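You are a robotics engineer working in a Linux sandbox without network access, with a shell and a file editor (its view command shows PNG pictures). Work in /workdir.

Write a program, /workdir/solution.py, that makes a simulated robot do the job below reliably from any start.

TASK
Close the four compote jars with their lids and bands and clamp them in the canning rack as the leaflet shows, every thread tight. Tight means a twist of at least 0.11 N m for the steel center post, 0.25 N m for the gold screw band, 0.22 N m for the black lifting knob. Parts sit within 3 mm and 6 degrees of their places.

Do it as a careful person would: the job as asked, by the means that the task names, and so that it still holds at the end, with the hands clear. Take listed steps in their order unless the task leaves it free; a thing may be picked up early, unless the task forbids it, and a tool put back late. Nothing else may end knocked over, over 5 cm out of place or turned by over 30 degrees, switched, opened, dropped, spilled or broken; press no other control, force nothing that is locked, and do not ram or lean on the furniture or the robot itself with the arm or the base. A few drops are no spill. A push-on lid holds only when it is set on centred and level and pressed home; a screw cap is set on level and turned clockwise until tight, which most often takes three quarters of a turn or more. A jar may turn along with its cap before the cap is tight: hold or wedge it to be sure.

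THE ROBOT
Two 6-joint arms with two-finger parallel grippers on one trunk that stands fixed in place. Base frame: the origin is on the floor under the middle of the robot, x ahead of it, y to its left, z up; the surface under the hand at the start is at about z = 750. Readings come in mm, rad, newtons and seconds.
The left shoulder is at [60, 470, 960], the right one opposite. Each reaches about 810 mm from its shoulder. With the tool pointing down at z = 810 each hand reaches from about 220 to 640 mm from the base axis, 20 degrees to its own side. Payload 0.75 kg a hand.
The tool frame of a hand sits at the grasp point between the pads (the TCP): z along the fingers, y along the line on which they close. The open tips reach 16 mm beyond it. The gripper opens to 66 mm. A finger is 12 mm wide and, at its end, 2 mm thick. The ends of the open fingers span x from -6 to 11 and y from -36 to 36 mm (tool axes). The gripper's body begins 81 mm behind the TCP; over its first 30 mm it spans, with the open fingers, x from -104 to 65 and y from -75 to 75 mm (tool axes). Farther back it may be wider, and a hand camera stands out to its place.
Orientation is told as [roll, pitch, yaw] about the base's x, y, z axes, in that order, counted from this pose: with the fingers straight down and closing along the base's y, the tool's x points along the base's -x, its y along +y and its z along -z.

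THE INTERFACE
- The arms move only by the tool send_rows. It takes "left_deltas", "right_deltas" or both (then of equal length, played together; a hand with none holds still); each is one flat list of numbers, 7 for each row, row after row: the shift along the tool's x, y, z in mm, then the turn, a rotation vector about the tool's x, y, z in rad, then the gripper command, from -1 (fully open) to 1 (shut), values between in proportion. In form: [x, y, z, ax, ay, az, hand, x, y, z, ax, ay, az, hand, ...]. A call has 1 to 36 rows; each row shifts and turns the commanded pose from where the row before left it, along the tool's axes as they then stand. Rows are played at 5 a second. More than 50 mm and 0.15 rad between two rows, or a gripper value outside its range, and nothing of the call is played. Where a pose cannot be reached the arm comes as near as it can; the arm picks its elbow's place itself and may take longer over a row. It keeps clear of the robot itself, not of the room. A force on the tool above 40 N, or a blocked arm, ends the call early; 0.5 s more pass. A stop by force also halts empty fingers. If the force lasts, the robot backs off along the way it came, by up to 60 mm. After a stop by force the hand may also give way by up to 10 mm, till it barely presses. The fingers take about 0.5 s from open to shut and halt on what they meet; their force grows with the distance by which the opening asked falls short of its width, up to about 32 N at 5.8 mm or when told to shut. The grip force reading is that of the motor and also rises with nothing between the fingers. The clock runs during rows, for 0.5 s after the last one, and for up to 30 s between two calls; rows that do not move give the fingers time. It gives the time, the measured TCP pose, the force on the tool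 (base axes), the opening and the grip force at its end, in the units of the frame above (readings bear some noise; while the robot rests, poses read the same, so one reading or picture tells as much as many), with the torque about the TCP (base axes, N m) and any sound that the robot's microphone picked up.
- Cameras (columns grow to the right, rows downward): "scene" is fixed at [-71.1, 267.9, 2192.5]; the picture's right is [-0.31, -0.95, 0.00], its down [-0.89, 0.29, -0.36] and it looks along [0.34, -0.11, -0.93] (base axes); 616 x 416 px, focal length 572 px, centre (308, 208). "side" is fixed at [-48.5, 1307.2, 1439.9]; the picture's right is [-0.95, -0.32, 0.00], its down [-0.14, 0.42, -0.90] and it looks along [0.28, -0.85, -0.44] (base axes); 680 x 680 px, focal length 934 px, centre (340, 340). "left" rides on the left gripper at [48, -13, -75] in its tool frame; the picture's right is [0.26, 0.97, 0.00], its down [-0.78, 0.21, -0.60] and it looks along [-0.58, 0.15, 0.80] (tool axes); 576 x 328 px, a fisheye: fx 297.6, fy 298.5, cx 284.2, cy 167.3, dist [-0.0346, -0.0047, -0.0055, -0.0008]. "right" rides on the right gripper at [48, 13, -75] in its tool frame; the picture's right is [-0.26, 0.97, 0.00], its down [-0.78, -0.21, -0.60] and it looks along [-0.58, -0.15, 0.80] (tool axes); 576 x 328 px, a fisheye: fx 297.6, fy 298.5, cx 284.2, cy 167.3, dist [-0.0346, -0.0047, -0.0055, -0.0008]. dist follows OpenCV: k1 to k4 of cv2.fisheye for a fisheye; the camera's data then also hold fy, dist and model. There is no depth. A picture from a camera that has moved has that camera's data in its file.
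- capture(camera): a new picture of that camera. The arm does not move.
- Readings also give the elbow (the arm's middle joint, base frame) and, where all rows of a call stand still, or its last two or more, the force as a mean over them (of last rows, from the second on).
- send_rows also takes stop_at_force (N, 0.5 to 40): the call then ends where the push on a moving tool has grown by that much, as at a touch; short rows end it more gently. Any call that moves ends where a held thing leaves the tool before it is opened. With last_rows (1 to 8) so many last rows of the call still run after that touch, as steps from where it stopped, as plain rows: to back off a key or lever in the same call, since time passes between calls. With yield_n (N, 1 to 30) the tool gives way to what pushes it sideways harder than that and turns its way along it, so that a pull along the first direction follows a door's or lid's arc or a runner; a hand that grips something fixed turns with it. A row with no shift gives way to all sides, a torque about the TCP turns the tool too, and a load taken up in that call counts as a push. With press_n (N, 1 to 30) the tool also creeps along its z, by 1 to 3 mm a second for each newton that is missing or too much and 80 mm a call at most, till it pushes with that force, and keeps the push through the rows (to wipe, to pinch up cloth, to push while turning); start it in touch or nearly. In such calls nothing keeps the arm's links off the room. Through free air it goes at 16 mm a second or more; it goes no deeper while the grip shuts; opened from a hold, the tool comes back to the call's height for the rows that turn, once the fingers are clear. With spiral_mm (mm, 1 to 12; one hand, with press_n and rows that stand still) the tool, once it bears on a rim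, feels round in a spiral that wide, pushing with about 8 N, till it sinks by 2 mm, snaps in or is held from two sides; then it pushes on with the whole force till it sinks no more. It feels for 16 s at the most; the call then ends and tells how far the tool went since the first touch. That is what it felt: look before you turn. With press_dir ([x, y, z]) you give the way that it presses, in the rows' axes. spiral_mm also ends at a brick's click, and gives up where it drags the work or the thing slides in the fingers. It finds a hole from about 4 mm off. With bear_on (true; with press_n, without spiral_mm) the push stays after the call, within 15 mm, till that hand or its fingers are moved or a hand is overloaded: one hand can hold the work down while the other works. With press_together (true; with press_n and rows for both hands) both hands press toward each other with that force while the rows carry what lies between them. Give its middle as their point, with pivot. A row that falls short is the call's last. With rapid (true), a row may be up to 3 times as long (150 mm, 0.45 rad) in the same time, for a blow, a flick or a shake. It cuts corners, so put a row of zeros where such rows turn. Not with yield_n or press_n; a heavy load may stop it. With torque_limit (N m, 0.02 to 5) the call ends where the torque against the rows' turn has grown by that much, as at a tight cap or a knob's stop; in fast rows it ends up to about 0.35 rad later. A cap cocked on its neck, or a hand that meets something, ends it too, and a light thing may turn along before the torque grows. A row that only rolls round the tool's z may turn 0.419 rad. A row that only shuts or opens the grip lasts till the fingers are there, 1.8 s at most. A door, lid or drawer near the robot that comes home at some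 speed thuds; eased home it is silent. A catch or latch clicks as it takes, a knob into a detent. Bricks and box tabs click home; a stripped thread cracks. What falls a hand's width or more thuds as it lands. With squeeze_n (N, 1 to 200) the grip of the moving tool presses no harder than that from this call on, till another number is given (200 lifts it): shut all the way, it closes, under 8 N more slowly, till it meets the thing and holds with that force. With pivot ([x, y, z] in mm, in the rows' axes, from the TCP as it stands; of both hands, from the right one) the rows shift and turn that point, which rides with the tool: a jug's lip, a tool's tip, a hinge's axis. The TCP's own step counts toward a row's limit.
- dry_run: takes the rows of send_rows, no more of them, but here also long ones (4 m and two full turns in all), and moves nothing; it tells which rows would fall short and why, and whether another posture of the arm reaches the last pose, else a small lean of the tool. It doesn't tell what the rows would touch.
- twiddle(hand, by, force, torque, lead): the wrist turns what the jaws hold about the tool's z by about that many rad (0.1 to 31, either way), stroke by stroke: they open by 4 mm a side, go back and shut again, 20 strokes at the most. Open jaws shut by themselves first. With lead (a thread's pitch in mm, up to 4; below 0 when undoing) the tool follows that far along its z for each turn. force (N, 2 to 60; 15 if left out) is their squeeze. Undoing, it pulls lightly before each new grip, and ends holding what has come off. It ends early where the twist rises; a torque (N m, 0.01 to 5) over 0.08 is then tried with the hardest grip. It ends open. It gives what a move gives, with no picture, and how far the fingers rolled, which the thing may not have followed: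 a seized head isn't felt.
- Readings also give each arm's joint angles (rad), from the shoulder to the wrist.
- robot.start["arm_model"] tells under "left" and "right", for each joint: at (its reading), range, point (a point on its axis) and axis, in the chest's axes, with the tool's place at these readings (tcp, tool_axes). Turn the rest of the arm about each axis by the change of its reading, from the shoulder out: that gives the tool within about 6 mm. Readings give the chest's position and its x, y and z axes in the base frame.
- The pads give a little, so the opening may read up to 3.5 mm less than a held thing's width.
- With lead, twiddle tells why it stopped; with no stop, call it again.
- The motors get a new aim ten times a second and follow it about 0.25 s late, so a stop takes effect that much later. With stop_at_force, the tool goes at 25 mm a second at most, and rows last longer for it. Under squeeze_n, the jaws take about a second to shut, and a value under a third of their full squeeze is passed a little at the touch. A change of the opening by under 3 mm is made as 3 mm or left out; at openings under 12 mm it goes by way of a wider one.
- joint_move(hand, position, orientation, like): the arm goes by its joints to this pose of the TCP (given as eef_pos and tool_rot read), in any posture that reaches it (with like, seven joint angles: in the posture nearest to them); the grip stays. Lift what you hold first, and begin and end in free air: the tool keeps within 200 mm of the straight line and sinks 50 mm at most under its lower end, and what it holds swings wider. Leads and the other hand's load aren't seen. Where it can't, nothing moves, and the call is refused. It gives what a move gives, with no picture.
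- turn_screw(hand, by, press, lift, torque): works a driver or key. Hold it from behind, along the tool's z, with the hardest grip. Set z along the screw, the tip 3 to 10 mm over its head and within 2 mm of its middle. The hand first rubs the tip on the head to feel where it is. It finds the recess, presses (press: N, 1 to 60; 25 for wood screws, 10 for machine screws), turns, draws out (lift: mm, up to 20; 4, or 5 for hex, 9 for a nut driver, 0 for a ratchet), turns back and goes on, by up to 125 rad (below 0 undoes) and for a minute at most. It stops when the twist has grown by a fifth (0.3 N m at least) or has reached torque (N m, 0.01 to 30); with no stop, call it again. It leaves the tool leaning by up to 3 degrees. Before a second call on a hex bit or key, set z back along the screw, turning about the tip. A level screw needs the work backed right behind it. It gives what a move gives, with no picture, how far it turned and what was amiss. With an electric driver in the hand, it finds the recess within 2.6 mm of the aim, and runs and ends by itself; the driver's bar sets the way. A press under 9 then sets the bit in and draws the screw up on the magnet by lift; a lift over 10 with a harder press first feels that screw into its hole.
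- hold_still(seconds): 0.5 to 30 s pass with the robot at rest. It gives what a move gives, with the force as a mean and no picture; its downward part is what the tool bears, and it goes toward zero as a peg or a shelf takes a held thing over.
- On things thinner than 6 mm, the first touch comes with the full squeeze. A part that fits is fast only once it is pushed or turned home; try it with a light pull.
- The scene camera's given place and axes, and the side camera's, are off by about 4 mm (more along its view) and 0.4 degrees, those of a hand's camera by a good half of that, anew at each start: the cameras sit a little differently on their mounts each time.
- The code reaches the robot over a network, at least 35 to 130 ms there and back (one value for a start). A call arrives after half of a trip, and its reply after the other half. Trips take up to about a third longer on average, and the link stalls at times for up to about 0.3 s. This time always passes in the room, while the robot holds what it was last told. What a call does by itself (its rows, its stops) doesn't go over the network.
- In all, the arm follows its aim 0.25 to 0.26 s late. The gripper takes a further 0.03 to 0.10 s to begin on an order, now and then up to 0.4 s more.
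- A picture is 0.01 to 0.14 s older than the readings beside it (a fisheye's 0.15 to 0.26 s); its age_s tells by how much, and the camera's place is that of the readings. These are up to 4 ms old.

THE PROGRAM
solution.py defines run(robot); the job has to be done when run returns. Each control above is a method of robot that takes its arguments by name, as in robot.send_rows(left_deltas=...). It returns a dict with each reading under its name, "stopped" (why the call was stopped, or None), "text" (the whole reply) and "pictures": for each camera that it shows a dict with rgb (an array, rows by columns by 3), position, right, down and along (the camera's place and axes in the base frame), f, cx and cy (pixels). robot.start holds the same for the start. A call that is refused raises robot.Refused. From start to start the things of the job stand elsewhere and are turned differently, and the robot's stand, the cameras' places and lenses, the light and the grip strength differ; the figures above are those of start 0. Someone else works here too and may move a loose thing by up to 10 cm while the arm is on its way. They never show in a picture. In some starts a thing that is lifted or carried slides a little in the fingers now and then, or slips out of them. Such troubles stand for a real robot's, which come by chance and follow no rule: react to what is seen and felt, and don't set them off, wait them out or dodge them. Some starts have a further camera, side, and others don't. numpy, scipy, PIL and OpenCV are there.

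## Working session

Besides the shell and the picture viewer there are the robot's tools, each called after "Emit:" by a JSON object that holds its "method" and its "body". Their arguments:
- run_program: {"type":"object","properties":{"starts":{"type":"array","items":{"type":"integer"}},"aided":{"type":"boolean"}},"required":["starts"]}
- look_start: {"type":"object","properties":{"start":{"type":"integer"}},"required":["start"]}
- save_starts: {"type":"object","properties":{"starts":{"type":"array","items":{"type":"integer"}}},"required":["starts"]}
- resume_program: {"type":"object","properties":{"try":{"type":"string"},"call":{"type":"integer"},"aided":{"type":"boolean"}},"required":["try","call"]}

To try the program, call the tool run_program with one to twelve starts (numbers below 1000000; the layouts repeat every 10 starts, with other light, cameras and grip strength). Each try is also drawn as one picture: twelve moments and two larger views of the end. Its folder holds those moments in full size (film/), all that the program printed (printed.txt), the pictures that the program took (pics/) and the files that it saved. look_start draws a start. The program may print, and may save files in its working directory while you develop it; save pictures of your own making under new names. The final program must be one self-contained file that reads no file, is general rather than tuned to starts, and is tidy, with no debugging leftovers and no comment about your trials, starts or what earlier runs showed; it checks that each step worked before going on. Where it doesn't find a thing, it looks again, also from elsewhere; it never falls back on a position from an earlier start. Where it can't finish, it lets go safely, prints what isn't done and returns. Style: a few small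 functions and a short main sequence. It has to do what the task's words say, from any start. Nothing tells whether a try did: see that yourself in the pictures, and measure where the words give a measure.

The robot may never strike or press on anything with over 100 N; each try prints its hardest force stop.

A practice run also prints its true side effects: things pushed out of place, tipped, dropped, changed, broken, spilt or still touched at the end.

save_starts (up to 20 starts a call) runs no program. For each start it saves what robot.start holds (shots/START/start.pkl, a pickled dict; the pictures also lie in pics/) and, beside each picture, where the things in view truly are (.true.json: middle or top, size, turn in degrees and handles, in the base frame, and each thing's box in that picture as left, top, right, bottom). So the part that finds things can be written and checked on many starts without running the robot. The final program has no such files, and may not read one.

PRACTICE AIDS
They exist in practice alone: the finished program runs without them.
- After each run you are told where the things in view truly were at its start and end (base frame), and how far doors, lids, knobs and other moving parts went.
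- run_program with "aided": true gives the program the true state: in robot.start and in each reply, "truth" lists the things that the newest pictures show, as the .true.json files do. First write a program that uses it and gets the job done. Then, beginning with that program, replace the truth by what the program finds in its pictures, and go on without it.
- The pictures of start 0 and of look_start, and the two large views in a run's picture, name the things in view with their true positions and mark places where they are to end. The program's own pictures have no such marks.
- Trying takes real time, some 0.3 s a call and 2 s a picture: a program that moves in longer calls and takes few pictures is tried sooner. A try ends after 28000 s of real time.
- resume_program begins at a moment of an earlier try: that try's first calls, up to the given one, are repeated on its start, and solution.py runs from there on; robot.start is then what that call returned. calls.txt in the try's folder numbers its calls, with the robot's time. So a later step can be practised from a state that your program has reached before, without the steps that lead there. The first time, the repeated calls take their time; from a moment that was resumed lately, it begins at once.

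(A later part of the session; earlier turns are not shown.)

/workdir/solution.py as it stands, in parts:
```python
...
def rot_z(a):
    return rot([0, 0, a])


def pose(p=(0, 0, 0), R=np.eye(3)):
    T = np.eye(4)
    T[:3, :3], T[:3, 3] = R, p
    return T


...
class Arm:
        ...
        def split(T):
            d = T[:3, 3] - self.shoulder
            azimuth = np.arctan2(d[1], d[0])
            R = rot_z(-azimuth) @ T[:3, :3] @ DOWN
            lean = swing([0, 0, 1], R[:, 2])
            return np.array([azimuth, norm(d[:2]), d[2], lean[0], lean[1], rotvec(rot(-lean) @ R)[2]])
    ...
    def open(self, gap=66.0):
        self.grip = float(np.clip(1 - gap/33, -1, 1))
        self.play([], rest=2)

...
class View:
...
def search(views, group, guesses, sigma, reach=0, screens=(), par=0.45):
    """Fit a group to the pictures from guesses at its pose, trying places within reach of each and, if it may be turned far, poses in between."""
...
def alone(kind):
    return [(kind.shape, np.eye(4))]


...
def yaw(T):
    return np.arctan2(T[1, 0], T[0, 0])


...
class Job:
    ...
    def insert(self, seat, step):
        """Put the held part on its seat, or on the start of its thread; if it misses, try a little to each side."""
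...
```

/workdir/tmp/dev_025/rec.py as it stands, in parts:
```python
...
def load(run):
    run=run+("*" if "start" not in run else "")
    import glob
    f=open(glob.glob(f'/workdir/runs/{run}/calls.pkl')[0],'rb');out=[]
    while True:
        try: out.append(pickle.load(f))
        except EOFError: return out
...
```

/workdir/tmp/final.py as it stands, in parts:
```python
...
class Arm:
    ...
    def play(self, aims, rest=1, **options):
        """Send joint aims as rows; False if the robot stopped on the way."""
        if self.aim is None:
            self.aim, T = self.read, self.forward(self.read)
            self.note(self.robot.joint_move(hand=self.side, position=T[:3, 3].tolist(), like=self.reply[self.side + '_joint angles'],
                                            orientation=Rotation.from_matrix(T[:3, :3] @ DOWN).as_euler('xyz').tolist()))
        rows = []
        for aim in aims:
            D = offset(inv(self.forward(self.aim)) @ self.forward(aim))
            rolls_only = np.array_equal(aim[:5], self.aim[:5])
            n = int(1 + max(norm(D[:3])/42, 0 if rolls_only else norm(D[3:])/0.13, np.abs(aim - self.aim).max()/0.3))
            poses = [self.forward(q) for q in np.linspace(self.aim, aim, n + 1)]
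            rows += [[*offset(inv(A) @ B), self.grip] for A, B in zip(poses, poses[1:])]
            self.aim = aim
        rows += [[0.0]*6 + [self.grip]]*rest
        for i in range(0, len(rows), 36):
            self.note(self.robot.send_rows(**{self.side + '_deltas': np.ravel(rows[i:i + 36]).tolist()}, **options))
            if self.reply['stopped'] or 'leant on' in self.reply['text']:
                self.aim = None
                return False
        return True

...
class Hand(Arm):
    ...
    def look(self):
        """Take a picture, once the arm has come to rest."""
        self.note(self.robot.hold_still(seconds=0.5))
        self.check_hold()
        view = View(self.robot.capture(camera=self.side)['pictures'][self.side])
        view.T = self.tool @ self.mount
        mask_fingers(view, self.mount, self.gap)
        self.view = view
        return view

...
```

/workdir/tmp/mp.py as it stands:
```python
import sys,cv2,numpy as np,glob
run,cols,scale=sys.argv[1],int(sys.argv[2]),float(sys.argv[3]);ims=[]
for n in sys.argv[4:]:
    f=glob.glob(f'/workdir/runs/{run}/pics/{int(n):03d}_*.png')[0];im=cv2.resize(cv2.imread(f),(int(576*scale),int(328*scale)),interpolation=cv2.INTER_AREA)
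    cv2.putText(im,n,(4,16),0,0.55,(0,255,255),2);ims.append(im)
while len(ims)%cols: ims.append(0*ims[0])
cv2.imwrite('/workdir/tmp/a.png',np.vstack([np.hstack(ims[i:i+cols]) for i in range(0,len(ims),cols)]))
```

```bash
cd /workdir && sed -n 1026,1608p solution.py
```

```text
def top_grip(kind):
    """The tool's pose on an upright part, in the part's frame."""
    return pose([0, 0, kind.tips + 16], rot_z(-np.pi/2) @ DOWN) @ pose([-0.5, 0, 0])


def sits(found, seat, thread=0):
    D = inv(seat) @ found
    return norm(D[:2, 3]) < 4 and -2.3 < D[2, 3] < 2.3 + thread and D[2, 2] > 0.997


def is_apple(view, jar):
    """Whether the compote is yellow rather than purple."""
    P = np.array([(*xy, z) for xy in around(12) + around(12, 0.8) + around(5) for z in (15, 25, 35, 45, 55)])
    uv = view.pixels(apply(inv(view.T) @ jar.T, P))
    yellow = np.average(colours(view.sample(view.rgb, uv))[:, 1], weights=view.sees(uv) + 1e-3)
    return yellow > 0.15


class Job:
    def __init__(self, robot):
        self.robot = robot
        self.hands = [Hand(robot, side) for side in ('left', 'right')]
        self.rack, self.fitting, self.fitted, self.loose, self.phantoms, self.doubted = None, None, [], [], [], []
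        self.shift, self.sightings, self.seat, self.lost, self.fetches = np.zeros(2), [], None, None, 0

    def assembly(self):
        return [self.rack] + [Thing(t.kind, self.rack.T @ t.T) for t in self.fitted] if self.rack else []

    def around(self, but=None):
        return self.assembly() + [t for t in self.loose if t is not but]

    def overview(self):
        """Move the arms aside, take the scene camera's picture and see whether the rack has been pushed away."""
        for hand in self.hands:
            hand.park(self.around())
        view = View(self.robot.capture(camera='scene')['pictures']['scene'])
        if self.rack:
            was = pose([*-self.shift, 0]) @ self.rack.T
            fit = search([view], self.group(), [was @ pose(R=rot_z(a)) for a in np.arange(-0.6, 0.7, 0.15)], [5, 5, 1, 0.004, 0.004, 0.1], 140)
            if fit.share > 0.35 and norm(offset(inv(was) @ fit.T)*[1, 1, 0, 0, 0, 50]) > 8:
                self.rack.T = level(pose([*self.shift, 0]) @ fit.T, BOARD)
        return Plan(view, self.shift)

    def survey(self):
        """List the loose things that the scene camera shows, and keep those that the assembly has come to hide from it."""
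        plan = self.plan = self.overview()
        covered = lambda thing: np.any([t.hides(thing.points, plan.eye) for t in self.assembly()], 0).mean() > 0.1
        self.board, self.loose = plan.board + self.shift, [t for t in self.loose if t.score > 0.3 and t not in self.phantoms and covered(t)]
        self.rack = self.rack or plan.find('rack', 1, [])[0]
        for name, kind in KINDS.items():
            if kind is not RACK:
                count = kind.count - sum(t.kind is kind for t in self.fitted + self.loose)
                self.loose += plan.find(name, count, self.around() + [t for t in self.phantoms if t.kind is kind])

    def scout(self, kind, but):
        """The likeliest loose thing of a kind, but for some, that the hand cameras see as they pass along the board."""
        low, high, found = self.board.min(0), self.board.max(0), []
        taken = self.assembly() + [t for t in self.loose if t.score > 0.3 and t.kind is not kind] + [t for t in but if t.kind is kind]
        for hand in self.hands:
            self.other(hand).park(self.around())
            hand.grip = -1.0
            for y in np.linspace(low[1] + 30, high[1] - 30, 8):
                out = np.r_[(low[0] + high[0])/2, y] - hand.shoulder[:2]
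                if norm(out) < 720:
                    hand.travel(hand.upright([*(hand.shoulder[:2] + out - 110*unit(out)), 990]), self.around())
                    found += Plan(hand.look(), np.zeros(2), self.board).find(kind.name, 1, taken)
        return max(found, key=lambda t: t.score)

    def study_rack(self, hand):
        """Look at the rack from several postures; gives what the joints read and where the rack appeared at each."""
        seen, rack = [], self.rack
        out = (rack.centre - hand.shoulder)*[1, 1, 0]
        for back, z, spin in ((20, 900, 1.2), (70, 900, 0), (20, 930, -1.2), (-10, 900, -2.4)):
            hand.travel(hand.upright(hand.shoulder*[1, 1, 0] + unit(out)*(min(norm(out), 660) - back) + [0, 0, z], spin), self.around())
            view = hand.look()
            guesses = [rack.T @ pose(R=rot_z(a)) for a in (np.arange(-0.72, 0.8, 0.09) if not seen else [0])]
            fit = search([view], alone(RACK), guesses, [8, 8, 12, 0.08, 0.08, 0.1], 45)
            if fit.share > 0.42:
                rack = Thing(RACK, fit.T @ pose(R=rot_z(-np.pi/2*np.round(yaw(inv(self.rack.T) @ fit.T)*2/np.pi))))
                seen.append((hand.side, hand.read, inv(hand.tool) @ rack.T, fit.spread))
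        hand.park(self.around())
        if len(seen) < 2:
            raise Trouble('the rack was not found')
        return seen

    def calibrate(self, hands):
        """Find the errors of both arms' joint readings, and the rack's pose, that agree best with all looks at the rack."""
        self.sightings.append([look for hand in hands for look in self.study_rack(hand)])

        def misses(x):
            places, errors = x[12:].reshape(-1, 3), {hand.side: (hand, error) for hand, error in zip(self.hands, x[:12].reshape(2, 6))}
            return np.concatenate([x[:12]/np.tile([0.015, 0.025, 0.025, 0.05, 0.05, 0.05], 2)] + [
                offset(inv(pose([*place[:2], BOARD], rot_z(place[2]))) @ errors[side][0].forward(q + errors[side][1]) @ S)
                / np.hypot(spread, [0.5]*3 + [0.003]*3) for place, looks in zip(places, self.sightings) for side, q, S, spread in looks])
        x = np.r_[np.zeros(12), np.tile([*self.rack.T[:2, 3], yaw(self.rack.T)], len(self.sightings))]
        x = least_squares(misses, x, loss='soft_l1', x_scale=[0.01]*12 + [3, 3, 0.01]*len(self.sightings)).x
        self.hands[0].error, self.hands[1].error = x[:6], x[6:12]
        self.rack = Thing(RACK, pose([*x[-3:-1], BOARD], rot_z(x[-1])))

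    def inside(self, xy):
        """How far inside the board's edge that is."""
        return np.minimum(xy - self.board.min(0), self.board.max(0) - xy).min(-1)

    def spots(self, kind, things, keep_off=()):
        """Free places on the board for a thing of that kind, with the room about each."""
        low, high = self.board.min(0), self.board.max(0)
        edge = kind.radius if kind is RACK else min(kind.radius, 40) + 14
        xy = np.mgrid[low[0] + edge:high[0] - edge:12, low[1] + edge:high[1] - edge:12].reshape(2, -1).T
        circles = [(t.centre[:2], t.kind.radius) for t in things] + [(self.pin, 5)] + list(keep_off)
        return xy, np.min([norm(xy - c, axis=1) - r for c, r in circles], 0) - kind.radius

    def plan_move(self, hand, thing, keep_off):
        """How this hand could bring the thing nearer to standing upright under the builder: a rank, the grasp and the thing's new pose."""
        kind, things = thing.kind, self.around(thing)
        xy, room = self.spots(kind, things, keep_off)
        far, own = norm(xy - self.builder.shoulder[:2], axis=1), norm(xy - hand.shoulder[:2], axis=1)
        cost = -np.minimum(room, 30) - 0.2*np.minimum(self.inside(xy), 90) + 0.02*norm(xy - thing.centre[:2], axis=1)
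        cost += 0.3*np.maximum(own - 560, 0) + 0.3*np.maximum(far - 560, 0)
        fits = (room > 8) & (own > 250) & (own < 700)
        gains = not self.stands_free(thing) or len(keep_off) > 0 or far < norm((thing.centre - self.builder.shoulder)[:2]) - 30
        handy = fits & (own > 360) & (own < 500) & (room > 20)
        stood = lambda T: level(thing.T, 0)[:3, :3]
        tipped = lambda angle: lambda T: rot(-T[:3, 1]*np.copysign(angle, T[2, 0])) @ thing.T[:3, :3]
        ways = [(stood, fits & (far < 568) & (far > 250)), (stood, fits & gains & (own < 600))]
        ways += [(tipped(angle), handy & (thing.tilt > angle + 0.1)) for angle in (1.8, 1.68, 1.55, 1.2)] + [(tipped(0), handy & (not self.stands_free(thing)))]
        grasps = hand.grasps(thing, things, LEANS, self.inside)
        for rank, (turned, allowed) in enumerate(ways):
            options = [(T, turned(T)) for T in grasps]
            options = [(T, R) for T, R in options if (R @ inv(thing.T[:3, :3]) @ T[:3, 2])[2] < -0.42 and R[2, 2] > thing.T[2, 2] - 0.02][:40]
            places = xy[allowed][np.argsort(cost[allowed])]
            for place in np.r_[places[:1], places[1::max(len(places)//14, 1)]]:
                for T, R in options:
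                    W = self.put_pose(hand, thing, T, R, place, things)
                    if W is not None:
                        return rank, T, W
        return np.inf, None, None

    def move_aside(self, hand, thing, keep_off=()):
        """Move a thing that this hand has just seen, with the other hand if that does it better; gives the thing at its new place."""
        rank, T, W = self.plan_move(hand, thing, keep_off)
        if rank > 0 and self.plan_move(self.other(hand), thing, keep_off)[0] < rank:
            hand, thing = self.examine(thing, self.other(hand))
            rank, T, W = self.plan_move(hand, thing, keep_off)
        if T is None:
            if not self.fitted and self.rack.apart(thing.points) < 20:
                xy, room = self.spots(RACK, self.loose, [(p[:2], 28) for p in thing.points])
                self.drag_rack(xy[np.argmin(norm(xy - self.rack.centre[:2], axis=1) - 20*np.minimum(room, 0))])
            raise Trouble(f'there is no way to move the {thing.kind.name}')
        hand.grasp(thing, T, self.around(thing))
        self.loose.remove(thing)
        self.loose.append(hand.set_down(W, self.around()))
        return self.loose[-1]

    def put_pose(self, hand, thing, T, R, place, things):
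        """A pose for the thing at a place, turned so that the hand, holding it as at T, can put it there; or None."""
        grip, best = inv(thing.T) @ T, (np.inf, None)
        out = np.arctan2(*(place - hand.shoulder[:2])[::-1])
        yaws = out + np.array([-np.pi/2, np.pi/2]) - np.arctan2(R[1, 2], R[0, 2]) if abs(R[2, 2]) < 0.9 else np.arange(16)*np.pi/8
        for a in yaws:
            W = resting(thing.kind, rot_z(a) @ R, np.r_[place, BOARD])
            q = hand.inverse(W @ grip)
            cost = abs(q[5] - hand.inverse(T)[5])*0.3 + abs(q[3]) + 8*max(0.75 - q[2], 0) + 4*max(0.6 - q[4], 0)
            if cost < best[0] and q[2] > 0.56 and hand.allows(W @ grip) and clearance(W @ grip, thing.kind.opening, things, BOARD - 2) > 2:
                best = cost, W
        return best[1]

    def other(self, hand):
        return self.hands[hand is self.hands[0]]

    def examine(self, thing, hand=None, twins=None):
        """The hand that is to deal with a loose thing, and the thing as that hand sees it, apart from the rack and from its twins."""
        far = lambda hand: norm((thing.centre - hand.shoulder)[:2])
        hand = hand or (self.builder if far(self.builder) < 600 else min(self.hands, key=far))
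        self.other(hand).park(self.around())
        hand.grip, views = -1.0, []
        for view in hand.views(thing, self.around(thing)):
            if norm((thing.centre - self.rack.centre)[:2]) < RACK.radius + thing.kind.radius + 40*bool(twins):
                self.track(hand)
                view.ignore(self.group(), self.rack.T)
            for twin in twins or []:
                view.cover(twin.points)
            views.append(view)
            found = find(views, thing, self.assembly(), 30 if twins is None else 45)
            sure = found and (len(views) > 1 or twins is None and self.inside(found.centre[:2]) > found.radius)
            if sure and all(norm(found.centre - twin.centre) > 13 for twin in twins or []):
                self.loose = [t for t in self.loose if t is not thing and t.apart([found.centre]) > 0] + [found]
                return hand, found
        self.phantoms.append(thing)
        raise Trouble(f'the {thing.kind.name} is not where it was seen')

    def stands_free(self, thing):
        return thing.tilt < 0.12 and thing.T[2, 3] < BOARD + 4 and self.rack.apart([thing.T[:3, 3]]) > thing.kind.radius - 3

    def floors(self, xy):
        """Heights at which a thing may have come to rest there."""
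        tops = [t.T[2, 3] + t.kind.bulk[0][1] for t in self.assembly()]
        near = norm(xy - self.rack.centre[:2]) < RACK.radius + 50
        return np.arange(BOARD, max(tops) + 8, 11) if near else [TABLE, BOARD, BOARD + 11]

    def seek(self, lost):
        """Look for a lost thing where the scene has changed, where it was last seen, then all over; gives the hand that sees it, and the thing."""
        self.loose = [t for t in self.loose if t.kind is not lost.kind or norm(t.centre - lost.centre) > 10]
        plan, twins = self.overview(), [t for t in self.around() if t.kind is lost.kind and t.score > 0.1]
        guesses = plan.changes(self.plan, lost, self.floors) + plan.find(lost.kind.name, 1, self.around())
        places = [np.r_[lost.centre[:2], z] for z in self.floors(lost.centre[:2])]
        guesses.insert(1, Thing(lost.kind, pose(places[len(places)//2]), 0, places))
        for guess in guesses + [None]:
            try:
                return self.examine(guess or self.scout(lost.kind, twins), twins=twins)
            except Trouble as trouble:
                print(trouble)
        raise Trouble(f'the {lost.kind.name} is nowhere to be seen')

    def retrieve(self):
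        """Find the part that has gone astray, and stand it on the board unless it has come down on a seat of its own."""
        hand, self.lost = self.seek(self.lost)
        found = inv(self.rack.T) @ self.lost.T
        for seat in self.seats(self.lost, hand.view) if self.lost.kind is self.fitting else []:
            if sits(found, seat, STEPS[self.fitting.name].thread):
                self.loose.remove(self.lost)
                self.lost, self.seat = None, pose(seat[:3, 3], rot_z(yaw(found)))
                return
        for _ in range(5):
            if self.stands_free(self.lost) and self.lost.T[2, 3] > BOARD - 5:
                self.lost, self.phantoms = None, []
                return
            self.lost = self.move_aside(hand, self.lost)
            hand, self.lost = self.examine(self.lost)
        raise Trouble(f'the {self.lost.kind.name} does not stand up')

    def fetch(self, kind):
        """Have the builder take a thing of that kind from straight above; gives the seat that it is meant for."""
        thing = min((t for t in self.loose if t.kind is kind), key=lambda t: norm(t.centre - self.builder.shoulder) - 3000*min(t.score, 0.15))
        self.fetches += 1
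        if self.fetches > 2 and self.fetches % 2:
            thing = self.scout(kind, self.phantoms)
        for _ in range(6):
            hand, thing = self.examine(thing)
            grasps = hand.grasps(thing, self.around(thing), [0], self.inside) if hand is self.builder and thing.tilt < 0.12 else []
            if grasps:
                seats = self.seats(thing, hand.view)
                if not seats:
                    raise Trouble(f'there is no place left for this {kind.name}')
                hand.grasp(thing, grasps[0], self.around(thing))
< truncated lines 245-294 >
..._rack(self, goal):
        """Slide the rack to a place, by its stud or by the post that is on it."""
        hand, things = self.builder, self.around()
        handle = things.pop(bool(self.fitted))
        self.other(hand).park(self.around())
        grasps = hand.grasps(handle, things, LEANS, self.inside)
        if not grasps:
            raise Trouble('there is no way to take hold of the rack')
        hand.grasp(handle, grasps[0], things)
        hand.held = Thing(RACK, hand.held.T @ inv(handle.T) @ self.rack.T)
        T, shift = hand.tool, np.r_[goal - self.rack.centre[:2], 0]
        hand.go(*[pose(shift*k) @ T for k in (0.35, 0.7, 1 + 8/norm(shift))], step=10, free=False)
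        hand.check_hold()
        self.rack = Thing(RACK, level(hand.tool @ hand.held.T, BOARD))
        hand.release()
        if not self.fitted:
            self.calibrate([hand])

    def bring_rack(self, reach=582):
        """Survey the board; while a pocket cannot be reached from straight above, clear a lane and slide the rack along it."""
        for _ in range(12):
            self.survey()
            if self.stretch(self.rack.centre[:2]) < reach:
                return
            here, xy = self.rack.centre[:2], self.spots(RACK, [])[0]
            xy = xy[self.stretch(xy) < 570]
            lanes = np.linspace(here, xy, 14)
            gaps = lambda centre, radius: norm(lanes - centre, axis=2) - RACK.radius - radius
            in_way = np.array([g.min(0) < np.minimum(g[0] - 2, 10) for g in (gaps(t.centre[:2], t.kind.radius) for t in self.loose)])
            best = np.argmin(in_way.sum(0) + 0.01*norm(xy - here, axis=1) + 99*(gaps(self.pin, 10.5).min(0) < 14))
            if in_way[:, best].any():
                self.move_aside(*self.examine(self.loose[in_way[:, best].argmax()]), [(c, RACK.radius + 8) for c in lanes[:, best]])
            else:
                self.drag_rack(xy[best])
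        raise Trouble('the rack could not be brought within reach')

    def room(self, T, kind, seat):
        """How far the builder's open hand at T stays from all that is not under the seat."""
        axis = (self.rack.T @ seat)[:2, 3]
        return clearance(T, kind.opening, [t for t in self.around() if norm(t.centre[:2] - axis) > 15], BOARD)

    def stroke(self, kind, seat):
        """The widest span of roll angles over which the hand is clear while it holds a part on its seat."""
        hand, angles = self.builder, np.arange(-2.65, 2.76, 0.05)
        q = hand.inverse(hand.within_reach(self.rack.T @ seat @ top_grip(kind)))
        room = np.array([self.room(hand.forward([*q[:5], a]), kind, seat) for a in angles])
        blocked = np.flatnonzero(np.r_[True, room < 3, True])
        k = np.diff(blocked).argmax()
        return angles[blocked[k] + np.minimum(room[blocked[k]:][:8], 6.5).argmax()], angles[blocked[k + 1] - 2]

    def turned(self, kind, seat, grip):
        """The seat, turned as suits the part and leaves room for a hand with that grip; for a thread, to the start of a stroke."""
        hand, start = self.builder, STEPS[kind.name].twist and self.stroke(kind, seat)[0]

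        def cost(S):
            T = hand.within_reach(self.rack.T @ S @ grip)
            if STEPS[kind.name].twist:
                return abs(hand.inverse(T)[5] - start - step/2)
            return 99*(not hand.allows(T)) - min(self.room(T, kind, seat), 7) + 0.3*norm(rotvec(T[:3, :3] @ DOWN))
        step = kind.period or np.pi/36
        return min((seat @ pose(R=rot_z(a)) for a in np.arange(0, 2*np.pi - 0.01, step)), key=cost)

    def over(self, seat, height):
        """The tool's pose with the held part that high over its seat."""
        return self.rack.T @ lift(seat, height) @ inv(self.builder.held.T)

    def standing(self, seat):
        """Where the held part's foot is, counted from its seat."""
        return offset(inv(self.rack.T @ seat) @ self.builder.tool @ self.builder.held.T)*[1, 1, 1, 57.3, 57.3, 57.3]

    def lower(self, seat, step):
        """From just over its entry, lower the held part as far as it goes; True if that is home, or the start of its thread."""
        hand = self.builder
        hand.sink(self.standing(seat)[2] - step.entry + 2.5)
        for _ in range(14):
            was = self.standing(seat)[2]
            if was > step.thread + 4:
                hand.step(self.over(seat, max(was - 6, step.thread)), hand.held.T[2, 3])
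            if self.standing(seat)[2] > was - 1.5:
                hand.press(2)
            if self.standing(seat)[2] > was - 1:
                break
        hand.check_hold()
        return self.standing(seat)[2] < step.thread + min((step.entry - step.thread)/2 + 0.3, 4)

    def rack_near(self, *poses):
        """The rack's pose in a new picture, near one of these; it may hang from the held part."""
        hand, guesses = self.builder, [T @ pose(R=rot_z(a)) for T in poses for a in np.arange(-0.3, 0.31, 0.06)]
        fit = search([hand.look()], self.group(), guesses, [3, 3, 3, 0.05, 0.05, 0.08], 14, [(hand.held.kind.shape, hand.tool @ hand.held.T)])
        return fit.T

    def caught(self, seat, step):
        """Give the held part its first stroke and a light pull; if its thread has caught, it stays put or takes the rack along."""
        hand = self.builder
        if not step.twist or hand.held.kind.name == 'band':
            return True
        hand.twist(self.stroke(hand.held.kind, seat)[1], step.twist)
        rack, was = self.rack_near(self.rack.T), hand.tool
        hand.step(lift(was, 8))
        rise = hand.tool[2, 3] - was[2, 3]
        if rise > 2.5:
            rise -= (self.rack_near(rack, hand.tool @ inv(was) @ rack) - rack)[2, 3]
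            if rise < 2.5:
                hand.step(was)
        return rise < 2.5

    def insert(self, seat, step):
        """Put the held part on its seat, or on the start of its thread; if it misses, try a little to each side."""
        hand, kind = self.builder, self.builder.held.kind
        hand.travel(self.over(seat, step.entry + 20), self.around())
        for k, side in enumerate([(0, 0)]*3 + around(1.0) + around(1.8, np.pi/4)):
            aside = pose([*side, 0]) @ seat
            for within, short in ((2, (4, 9)), (0.5 if kind.count == 1 else 0.7, (2, 5.5)))[k > 0:]:
                hand.weigh_up(hand.look())
                if hand.held.T[2, 2] > -0.985 or abs(hand.held.T[2, 3] - kind.tips - 16) > 7:
                    raise Trouble(f'the {kind.name} has slid in the fingers')
                self.track(hand)
                hand.settle(self.over(aside, step.entry), hand.held.T[2, 3], within, short)
                hand.check_hold()
            if self.lower(aside, step) and self.caught(seat, step):
                return
            hand.go(lift(hand.tool, step.entry + 10 - self.standing(seat)[2]), self.over(aside, step.entry + 10), step=8)
        raise Trouble(f'the {kind.name} does not go onto its seat')

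    def sight(self, kind, seat):
        """Look at a part that should be on its seat, and at the rack under it; its pose in the rack, or None if it is not there."""
        view, sigma = self.builder.look(), [1.5, 1.5, 1, 0.01, 0.01, 0.08]
        self.track(self.builder, Thing(kind, self.rack.T @ seat))
        screens = [(t.kind.shape, t.T) for t in self.assembly()]
        fit = search([view], alone(kind), [self.rack.T @ seat], sigma, 0, screens)
        if fit.share < 0.8*kind.clear:
            guesses = [self.rack.T @ seat @ pose([0, 0, z], rot_z(a)) for a in np.arange(0, kind.period + 0.01, 0.15) for z in (-3, 0, 3)]
            other = search([view], alone(kind), guesses, sigma, 4, screens)
            fit = other if other.share > fit.share + 0.08 else fit
        return inv(self.rack.T) @ fit.T if fit.share > 0.6*kind.clear else None

    def look_again(self, kind, seat):
        """Like sight, but from above and from one side after another."""
        hand = self.builder
        for spin in (0, 1.2, -1.2):
            hand.travel(hand.upright(apply(self.rack.T @ seat, [0, 0, kind.height + 45]), spin), self.around())
            found = self.sight(kind, seat)
            if found is not None:
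                return found
        self.seat, self.lost = None, Thing(kind, self.rack.T @ seat)
        raise Trouble(f'the {kind.name} is not on its seat')

    def regrip(self, kind, roll):
        """Let go of a part that is on its thread, roll back and take it again, centred by sight."""
        hand = self.builder
        seat = pose([*self.seat[:2, 3], self.seat[2, 3] + self.standing(self.seat)[2]])
        hand.held = None
        hand.relax()
        hand.open(kind.opening)
        back = hand.q[5] - roll + 0.1
        hand.follow([hand.q - [0, 0, 0, 0, 0, back - (back % kind.period if kind.period else 0.1)]])
        facing = rot_z(yaw(inv(self.rack.T) @ hand.tool @ inv(top_grip(kind))))
        found = self.sight(kind, pose(seat[:3, 3], facing))
        if found is None:
            raise Trouble(f'the {kind.name} is not seen between the fingers')
        W = self.rack.T @ pose(found[:3, 3], facing)
        hand.close_on(Thing(kind, W), W @ top_grip(kind))

    def screw(self):
        """Turn the part on the seat, stroke by stroke, till it is tight."""
        hand, kind, step = self.builder, self.fitting, STEPS[self.fitting.name]
        start, end = self.stroke(kind, self.seat)
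        if not hand.held:
            found = self.look_again(kind, lift(self.seat, step.thread/2))
            part = Thing(kind, self.rack.T @ self.turned(kind, found, top_grip(kind)))
            hand.grasp(part, part.T @ top_grip(kind), self.around())
        for _ in range(16):
            if hand.q[5] > end - 0.6:
                self.regrip(kind, start)
            hand.press(1)
            tight = hand.twist(end, step.twist)
            if tight and kind.count > 1:  # a finger may have met a neighbouring part, so the band is tried with a new grip
                self.regrip(kind, start)
                tight = hand.resists(step.twist)
            hand.check_hold()
            if tight:
                return
        raise Trouble(f'the {kind.name} does not get tight')

    def accept(self):
        """Let go of the part and see that it sits where it should."""
        hand, kind, step, seat, found = self.builder, self.fitting, STEPS[self.fitting.name], self.seat, None
        if hand.held:
            seat = pose(seat[:3, 3], rot_z(yaw(inv(self.rack.T) @ hand.tool @ hand.held.T)))
            hand.release()
            found = self.sight(kind, seat)
        if found is None or not sits(found, seat):
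            found = self.look_again(kind, seat)
        if not sits(found, seat):
            if not step.twist:
                self.seat, self.lost = None, Thing(kind, self.rack.T @ found)
            raise Trouble(f'the {kind.name} does not sit right')
        self.fitted.append(Thing(kind, pose([*found[:2, 3]*(kind.count > 1), step.seat], rot_z(yaw(found)))))
        for part in self.stack(seat):
            part.T[:2, 3] = self.fitted[-1].T[:2, 3]
        self.phantoms, self.seat = [], None

    def missing(self):
        """The names of the parts that are still to be fitted, in order."""
        return [name for name in STEPS for _ in range(KINDS[name].count - sum(t.kind.name == name for t in self.fitted))]

    def fit(self):
        """Fetch the next part and fit it, or go on with the one that is on its seat already."""
        while self.doubted and self.seat is None:
            lid = self.doubted.pop()
            self.fitted.remove(lid)
            self.fitting, self.seat = lid.kind, lid.T
            self.accept()
        hand = self.builder
        if self.seat is None:
            kind = self.fitting = KINDS[self.missing()[0]]
            step = STEPS[kind.name]
            if kind.name == 'plate':  # it will hide the rack, so the rack is sighted beforehand from the same posture
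                hand.travel(self.rack.T @ pose([0, 0, step.seat + step.entry + kind.tips + 20], DOWN), self.around())
                hand.look()
                self.track(hand)
            self.bring_rack(600)
            seat = self.turned(kind, self.fetch(kind), inv(hand.held.T))
            self.insert(seat, step)
            self.seat = seat
        if STEPS[self.fitting.name].twist:
            self.screw()
        self.accept()

    def let_go(self):
        """Free both hands: a part that is on its seat stays there, any other is put on the board."""
        for hand in self.hands:
            if hand.held and hand.held.kind is not RACK and (self.seat is None or hand is not self.builder):
                try:
                    hand.lost = self.put_away(hand)
                except Trouble as trouble:
                    print(trouble)
                if hand.held:
                    hand.lost = Thing(hand.held.kind, hand.tool @ hand.held.T)
            if hand.lost and hand.lost.kind is not RACK and self.seat is None:
                self.lost = hand.lost
                self.doubted = [t for t in self.fitted if t.kind.name == 'lid' and self.stack(t.T)[-1] is t]
            hand.lost = None
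            if not hand.parked:
                hand.release()

    def put_away(self, hand):
        thing, things = Thing(hand.held.kind, hand.tool @ hand.held.T), self.around()
        xy, room = self.spots(thing.kind, things)
        cost = -np.minimum(room, 25) + 0.3*np.abs(norm(xy - hand.shoulder[:2], axis=1) - 470).clip(80)
        for place in xy[np.argsort(cost)[:200:4]]:
            W = self.put_pose(hand, thing, hand.tool, level(thing.T, 0)[:3, :3], place, things)
            if W is not None:
                return hand.set_down(W, things)

    def attempt(self, action):
        """Do a step of the job; where it goes wrong, let go, find what has gone astray and begin it anew."""
        for k in range(ATTEMPTS):
            try:
                if k:
                    self.let_go()
                if self.lost:
                    self.retrieve()
                return action()
            except (Trouble, self.robot.Refused) as trouble:
                print(f'{trouble}: trying again')
                self.phantoms = self.phantoms if k % 3 < 2 else []
        raise Trouble('a step failed again and again')

    def withdraw(self):
        """Leave both hands empty and out of the way, as far as that can be done."""
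        for action in [self.let_go] + [lambda hand=hand: hand.park(self.around()) for hand in self.hands]:
            try:
                action()
            except Exception as error:
                print(error)


def run(robot):
    job = Job(robot)
    try:
        job.attempt(job.prepare)
        job.attempt(job.bring_rack)
        while job.missing():
            job.attempt(job.fit)
        print('The jars are closed and clamped in the rack.')
    except Exception as error:
        print(f'Giving up: {error}. Not fitted: {", ".join(job.missing())}.')
    job.withdraw()
```

```bash
cd /workdir && ls runs/032_start147/pics | grep png | sort -n | head -60 | tr '\n' ' '; sed -n 130,330p runs/032_start147/calls.txt | awk '{printf "%s:%s:%s ", $1,$2,$4}' | sed 's/send_rows/r/g; s/hold_still/h/g; s/capture/CAP/g'
```

```text
000_left.png 000_right.png 000_scene.png 000_side.png 007_scene.png 013_left.png 017_left.png 021_left.png 024_left.png 034_right.png 038_right.png 042_right.png 045_right.png 048_scene.png 049_scene.png 054_right.png 057_right.png 071_right.png 082_scene.png 087_right.png 108_right.png 112_right.png 115_right.png 119_right.png 121_scene.png 122_scene.png 126_right.png 130_right.png 138_right.png 141_right.png 147_right.png 160_right.png 182_right.png 185_right.png 191_right.png 207_right.png 217_right.png 234_right.png 241_right.png 244_right.png 248_right.png 253_scene.png 257_right.png 260_right.png 263_right.png 267_right.png 297_right.png 299_scene.png 303_right.png 306_right.png 309_right.png 319_right.png 323_right.png 339_right.png 342_scene.png 346_left.png 349_left.png 352_left.png 364_left.png 378_right.png 130:237.5:r 131:238.5:r 132:239.4:r 133:241.0:r 134:242.1:h 135:242.1:CAP 136:243.4:r 137:244.8:r 138:246.2:r 139:247.5:r 140:249.1:r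 141:250.4:r 142:251.8:r 143:253.2:r 144:254.6:r 145:256.0:r 146:257.3:r 147:258.7:r 148:259.9:r 149:260.9:r 150:261.8:r 151:269.7:r 152:272.7:r 153:273.7:h 154:273.8:CAP 155:275.2:r 156:276.2:h 157:276.3:CAP 158:277.7:r 159:278.6:r 160:279.8:r 161:284.1:r 162:285.2:h 163:285.3:CAP 164:286.6:r 165:287.5:r 166:288.9:r 167:290.3:r 168:291.2:r 169:292.6:r 170:293.8:r 171:301.6:r 172:305.5:r 173:306.3:r 174:307.5:r 175:311.9:r 176:312.9:h 177:313.0:CAP 178:314.4:r 179:315.4:r 180:323.7:r 181:327.5:r 182:328.2:r 183:329.4:r 184:333.8:r 185:334.8:h 186:334.9:CAP 187:336.3:r 188:337.7:r 189:339.1:r 190:340.1:r 191:347.8:r 192:352.1:r 193:352.9:joint_move 194:353.6:r 195:354.4:r 196:355.2:r 197:356.0:r 198:356.8:r 199:358.0:r 200:362.5:r 201:363.6:h 202:363.6:CAP 203:364.8:r 204:366.0:r 205:367.6:r 206:373.9:r 207:375.0:h 208:375.0:CAP 209:378.9:r 210:379.9:h 211:380.0:CAP 212:386.0:r 213:387.1:h 214:387.1:CAP 215:388.4:r 216:389.7:r 217:391.3:r 218:397.7:r 219:397.7:CAP 220:398.9:joint_move 221:405.7:r 222:406.8:h 223:406.8:CAP 224:411.3:r 225:412.4:h 226:412.4:CAP 227:417.1:r 228:418.2:h 229:418.2:CAP 230:423.2:r 231:424.3:h 232:424.3:CAP 233:426.4:r 234:427.9:r 235:429.3:r 236:430.7:r 237:431.7:r 238:433.1:r 239:434.1:r 240:435.1:r 241:435.9:joint_move 242:436.6:r 243:437.4:r 244:438.1:r 245:438.9:r 246:439.7:r 247:440.4:r 248:441.2:r 249:442.0:r 250:442.7:r 251:443.5:r 252:444.3:r 253:445.0:r 254:445.8:r 255:446.6:r 256:447.3:r 257:448.1:r 258:449.3:r 259:451.2:r 260:452.3:h 261:452.4:CAP 262:459.5:r 263:459.5:CAP 264:461.4:joint_move 265:466.6:r 266:467.7:h 267:467.7:CAP 268:472.1:r 269:473.2:h 270:473.2:CAP 271:478.8:r 272:479.8:h 273:479.9:CAP 274:481.1:r 275:482.5:r 276:484.0:r 277:485.4:r 278:486.8:r 279:488.2:r 280:494.8:r 281:495.8:h 282:495.9:CAP 283:497.1:r 284:498.1:r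 285:499.2:h 286:499.2:CAP 287:500.7:r 288:502.1:r 289:503.4:r 290:504.8:r 291:506.1:r 292:507.3:r 293:508.5:r 294:509.7:r 295:510.6:r 296:511.6:r 297:512.4:r 298:513.6:r 299:515.1:r 300:516.2:h 301:516.2:CAP 302:524.1:r 303:524.9:r 304:525.0:CAP 305:526.9:joint_move 306:532.9:r 307:533.9:h 308:534.0:CAP 309:538.4:r 310:539.4:h 311:539.5:CAP 312:545.1:r 313:546.2:h 314:546.3:CAP 315:547.9:r 316:549.3:r 317:550.6:r 318:552.0:r 319:553.0:r 320:554.4:r 321:555.7:r 322:557.1:r 323:561.1:r 324:562.2:h 325:562.2:CAP 326:563.8:r 327:564.8:r 328:566.0:r 329:566.8:r 330:567.8:r 
```

```bash
cd /workdir && python3 tmp/mp.py 032_start147 4 0.8 108 119 122 160 182 185 191 207 217 234 241 244 248 253 257 260 263 267 297 299; sed -n 1268,1320p solution.py; sed -n 275,305p solution.py
```

```text
                    raise Trouble(f'there is no place left for this {kind.name}')
                hand.grasp(thing, grasps[0], self.around(thing))
                self.loose.remove(thing)
                self.fetches = 0
                return seats[0]
            thing = self.move_aside(hand, thing)
        raise Trouble(f'the {kind.name} could not be brought within reach')

    def seats(self, thing, view):
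        """The free places for the thing, in the rack's frame: blueberry jars front and back, apple jars left and right."""
        kind, z = thing.kind, STEPS[thing.kind.name].seat
        seats = [pose([0, 0, z])] if kind.count == 1 else [pose([*xy, z], rot_z(k*np.pi/2)) for k, xy in enumerate(around(POCKET))]
        if kind.name == 'jar':
            seats = seats[int(is_apple(view, thing))::2]
        stacks = [(seat, self.stack(seat)) for seat in seats]
        return [pose([*stack[-1].T[:2, 3], z]) if stack else seat for seat, stack in stacks if not any(t.kind is kind for t in stack)]

    def stack(self, seat):
        """The fitted parts that share the seat's axis."""
        return [t for t in self.fitted if norm(t.T[:2, 3] - seat[:2, 3]) < 20]

    def group(self):
        return alone(RACK) + [(t.kind.shape, t.T) for t in self.fitted]

    def track(self, hand, part=None):
        """Update the rack's pose from the hand's last picture, in which the held thing or another part may hide it."""
        view, group, was, sigma = hand.view, self.group(), level(self.rack.T, BOARD), [2, 2, 0.7, 0.004, 0.004, 0.03]
        screens = [(hand.held.kind.shape, hand.tool @ hand.held.T)] if hand.held else [(part.kind.shape, part.T)] if part else []
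        fit = search([view], group, [was], sigma, 0, screens)
        if fit.share < 0.55:
            guesses = [was @ pose(R=rot_z(a)) for a in np.arange(-0.3, 0.31, 0.06)]
            other = search([view], group, guesses, sigma, 25, screens)
            fit = other if other.count > 1.15*fit.count + 5 else fit
        if fit.share > 0.4 and fit.count > 30:
            self.rack.T = fit.T

    def prepare(self):
        """Find the things, calibrate both arms and choose the one that is to build."""
        self.rack = None
        self.survey()
        self.builder, rough = min(self.hands, key=lambda hand: norm(self.rack.centre - hand.shoulder)), self.rack
        self.calibrate(self.hands)
        self.shift = self.rack.centre[:2] - rough.centre[:2]
        self.survey()
        self.pin = next(t for t in self.loose if t.kind.name == 'post').centre[:2]

    def stretch(self, xy):
        """How far the builder must reach for the farthest pocket, with the rack at xy."""
        pockets = np.array(around(POCKET)) @ self.rack.T[:2, :2].T
        return np.max([norm(xy + p - self.builder.shoulder[:2], axis=-1) for p in pockets], 0)

    def drag_rack(self, goal):
        """Slide the rack to a place, by its stud or by the post that is on it."""
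    def relax(self):
        """Take the load off all joints, so that the arm stays put when the fingers open."""
        self.play([self.read + self.lead.mean(0)*[0, 1, 1, 0, 1, 0]], rest=0)

    def roll(self, angles, **options):
        aim = self.read if self.aim is None else self.aim
        self.play([aim + [0, 0, 0, 0, 0, a] for a in angles], rest=0, **options)
        return -self.moment @ self.forward(self.read)[:3, 2]

    def twist(self, end, torque):
        """Roll clockwise, to that joint angle at most; True once the held thing has come to a stop or has long resisted with over that torque."""
        felt, firm, hard = self.roll(np.arange(0.1, end - 0.1 - self.q[5], 0.1), torque_limit=0.13), 0, 0
        for _ in range(45):
            if self.q[5] > end - (0.03 if felt > 0.13 else 0.3):
                break
            felt = self.roll([0.2 if felt < 0.1 and self.reply['stopped'] is None else 0.05])
            firm, hard = firm + (felt > torque + 0.04), (hard + 1)*(felt > torque + 0.17)
            if firm > 12 or hard > 1 or felt > torque + 0.3:
                return True
        return False

    def resists(self, torque):
        """Whether a gentle try at rolling on meets over that torque."""
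        return any(self.roll([0.03]) > torque + 0.05 for _ in range(10))

    def open(self, gap=66.0):
        self.grip = float(np.clip(1 - gap/33, -1, 1))
        self.play([], rest=2)

    def shut(self):
        self.grip = 1.0
```

View /workdir/tmp/a.png

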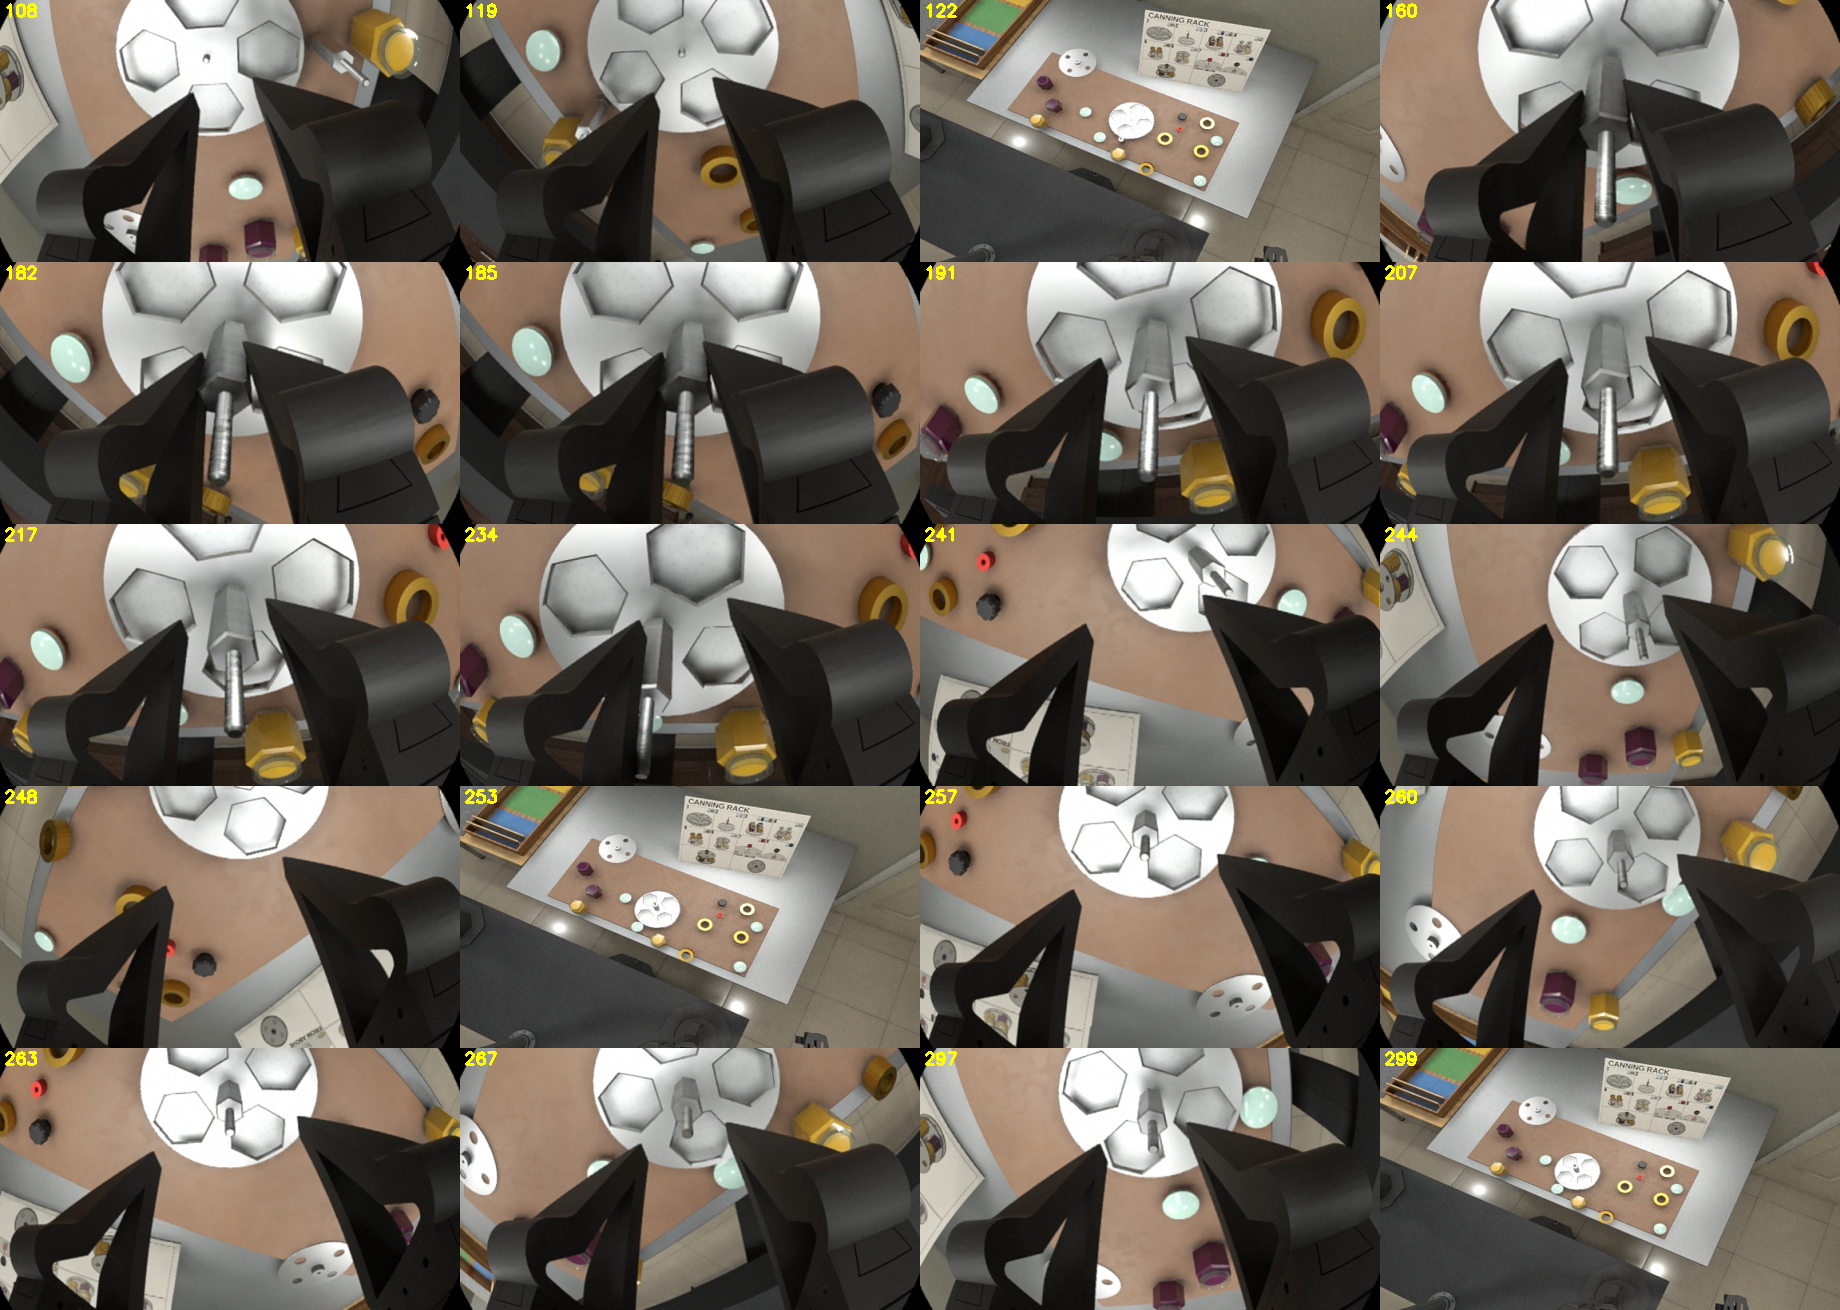

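```bash
cd /workdir && cat > tmp/t_yaw.py <<'E'
import sys,json,glob,numpy as np,cv2
sys.path.insert(0,'/workdir')
import importlib.util
spec=importlib.util.spec_from_file_location('s','/workdir/tmp/final_031.py');s=importlib.util.module_from_spec(spec);spec.loader.exec_module(s)
def pic(f):
    d=json.load(open(f[:-4]+'.json'));d=dict(d)
    d['rgb']=cv2.imread(f)[...,::-1].copy();return d
f=sorted(glob.glob('runs/032_start147/pics/*_scene.png'),key=lambda f:int(f.split('/')[-1].split('_')[0]))
print(json.load(open(f[0][:-4]+'.json')))
for g in f[1:9]:
    v=s.View(pic(g))
    was=s.pose([470,-130,s.BOARD])
    fit=s.search([v],s.alone(s.RACK),[was@s.pose(R=s.rot_z(a)) for a in np.arange(-0.75,0.8,0.1)],[5,5,1,0.004,0.004,0.1],100)
    print(g.split('/')[-1],fit.T[:3,3].round(0),round(np.degrees(s.yaw(fit.T)),1),round(fit.share,2))
E
timeout 200 python3 tmp/t_yaw.py; sed -n 161,182p solution.py; grep -n "STEPS = " -A12 solution.py
```

```text
{'position': [207.5, -382.7, 1820.1], 'right': [0.4439, -0.8961, 0.0], 'down': [-0.8644, -0.4282, -0.2637], 'along': [0.2363, 0.117, -0.9646], 'f': 388.0, 'cx': 308.0, 'cy': 208.0, 'age_s': 0.022}
007_scene.png [ 514. -126.  762.] 0.4 0.61
048_scene.png [ 514. -126.  762.] 0.4 0.63
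049_scene.png [ 514. -126.  762.] 0.4 0.62
082_scene.png [ 514. -126.  762.] 0.5 0.63
121_scene.png [ 477. -172.  762.] 2.6 0.58
122_scene.png [ 477. -172.  762.] 2.7 0.56
253_scene.png [ 441. -130.  762.] -30.3 0.58
299_scene.png [ 441. -130.  762.] -30.3 0.57
    def play(self, aims, rest=1, **options):
        """Send joint aims as rows; False if the robot stopped on the way."""
        if self.aim is None:
            self.aim, T = self.read, self.forward(self.read)
            self.note(self.robot.joint_move(hand=self.side, position=T[:3, 3].tolist(), like=self.reply[self.side + '_joint angles'],
                                            orientation=Rotation.from_matrix(T[:3, :3] @ DOWN).as_euler('xyz').tolist()))
        rows = []
        for aim in aims:
            D = offset(inv(self.forward(self.aim)) @ self.forward(aim))
            rolls_only = np.array_equal(aim[:5], self.aim[:5])
            n = int(1 + max(norm(D[:3])/42, 0 if rolls_only else norm(D[3:])/0.13, np.abs(aim - self.aim).max()/0.3))
            poses = [self.forward(q) for q in np.linspace(self.aim, aim, n + 1)]
            rows += [[*offset(inv(A) @ B), self.grip] for A, B in zip(poses, poses[1:])]
            self.aim = aim
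        rows += [[0.0]*6 + [self.grip]]*rest
        for i in range(0, len(rows), 36):
            self.note(self.robot.send_rows(**{self.side + '_deltas': np.ravel(rows[i:i + 36]).tolist()}, **options))
            if self.reply['stopped'] or 'leant on' in self.reply['text']:
                self.aim = None
                return False
        return True

1022:STEPS = {'post': Step(20.2, 7, 3, 0.11), 'jar': Step(5, 13.5, 0, 0), 'lid': Step(61, 6, 0, 0), 'band': Step(56.7, 18, 5, 0.25),
1023-         'plate': Step(80.2, 36.3, 0, 0), 'collar': Step(95.2, 21.3, 0, 0), 'knob': Step(107.7, 8.8, 8, 0.22)}
1024-
1025-
1026-def top_grip(kind):
1027-    """The tool's pose on an upright part, in the part's frame."""
1028-    return pose([0, 0, kind.tips + 16], rot_z(-np.pi/2) @ DOWN) @ pose([-0.5, 0, 0])
1029-
1030-
1031-def sits(found, seat, thread=0):
1032-    D = inv(seat) @ found
1033-    return norm(D[:2, 3]) < 4 and -2.3 < D[2, 3] < 2.3 + thread and D[2, 2] > 0.997
1034-
```

```bash
cd /workdir && for r in runs/031_start1* runs/032_start1*; do python3 - $r <<'E'
import sys
L=[l.split() for l in open(sys.argv[1]+'/calls.txt')]
t=[float(l[1]) for l in L];n=[l[3] for l in L]
out=[];i=1
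while i<len(L):
    j=i
    while j<len(L) and n[j]=='send_rows' and t[j]-t[j-1]<0.95: j+=1
    if j-i>=3: out.append(f'{i+1}:{j-i}')
    i=max(j,i+1)
print(sys.argv[1][-3:],' '.join(out))
E
done
```

```text
121 111:6 607:5 617:5 720:6 826:4 837:3 966:5 980:3 1264:17
130 99:6 630:8 646:5 767:5 779:3 868:4 878:3 1011:6 1025:3 1272:6 1279:6
131 107:6 626:7 645:5 739:5 754:3 864:8 982:5 993:4 1296:16
132 165:13 179:4 683:5 703:3 780:5 796:3 871:4 886:5 897:9 983:7 999:3 1284:16
133 107:7 706:5 717:3 825:3 929:4 938:5 1053:5 1066:3 1355:12
134 194:8 713:4 726:3 813:9 828:3 920:8 934:3 1024:5 1034:3 1373:16
135 121:6 643:6 660:3 770:9 784:3 886:7 899:3 1018:4 1027:3 1253:11
136 174:7 740:4 910:4 920:3 1069:5 1080:3 1226:3 1238:3 1519:14
137 176:5 672:9 687:3 762:5 778:3 858:10 874:3 959:4 968:3 1237:15
138 146:7 697:6 834:7 847:3 966:4 980:5 1096:4 1105:3 1391:8
139 223:3 805:7 818:5 914:10 934:3 1010:3 1019:6 1114:5 1126:3 1465:4
140 105:6 690:3 704:3 803:4 813:3 924:4 934:3 1044:6 1057:10 1321:6
141 116:7 636:10 652:4 766:4 775:3 892:5 902:3 1001:9 1017:5 1291:13
142 163:7 634:5 644:3 733:4 742:4 815:5 826:3 916:8 934:3 1208:8
143 110:7 666:5 678:3 793:10 808:3 929:5 940:6 1065:3 1086:3 1360:11
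144 199:8 733:9 749:9 847:8 862:7 949:10 964:3 1033:4 1047:3 1331:12
145 108:7 641:3 765:4 776:3 881:5 897:4 1014:6 1030:3 1278:14
146 164:6 692:9 712:3 806:4 933:6 950:3 1063:5 1074:3 1335:22
147 194:5 242:16 773:4 782:7 881:5 894:3 972:5 982:7 1060:8 1078:3 1361:12
148 134:3 138:3 606:5 617:3 724:11 742:6 860:4 968:5 1235:13
149 798:4 811:3 903:5 925:4 1005:6 1018:3 1090:3 1099:4 1470:11
```

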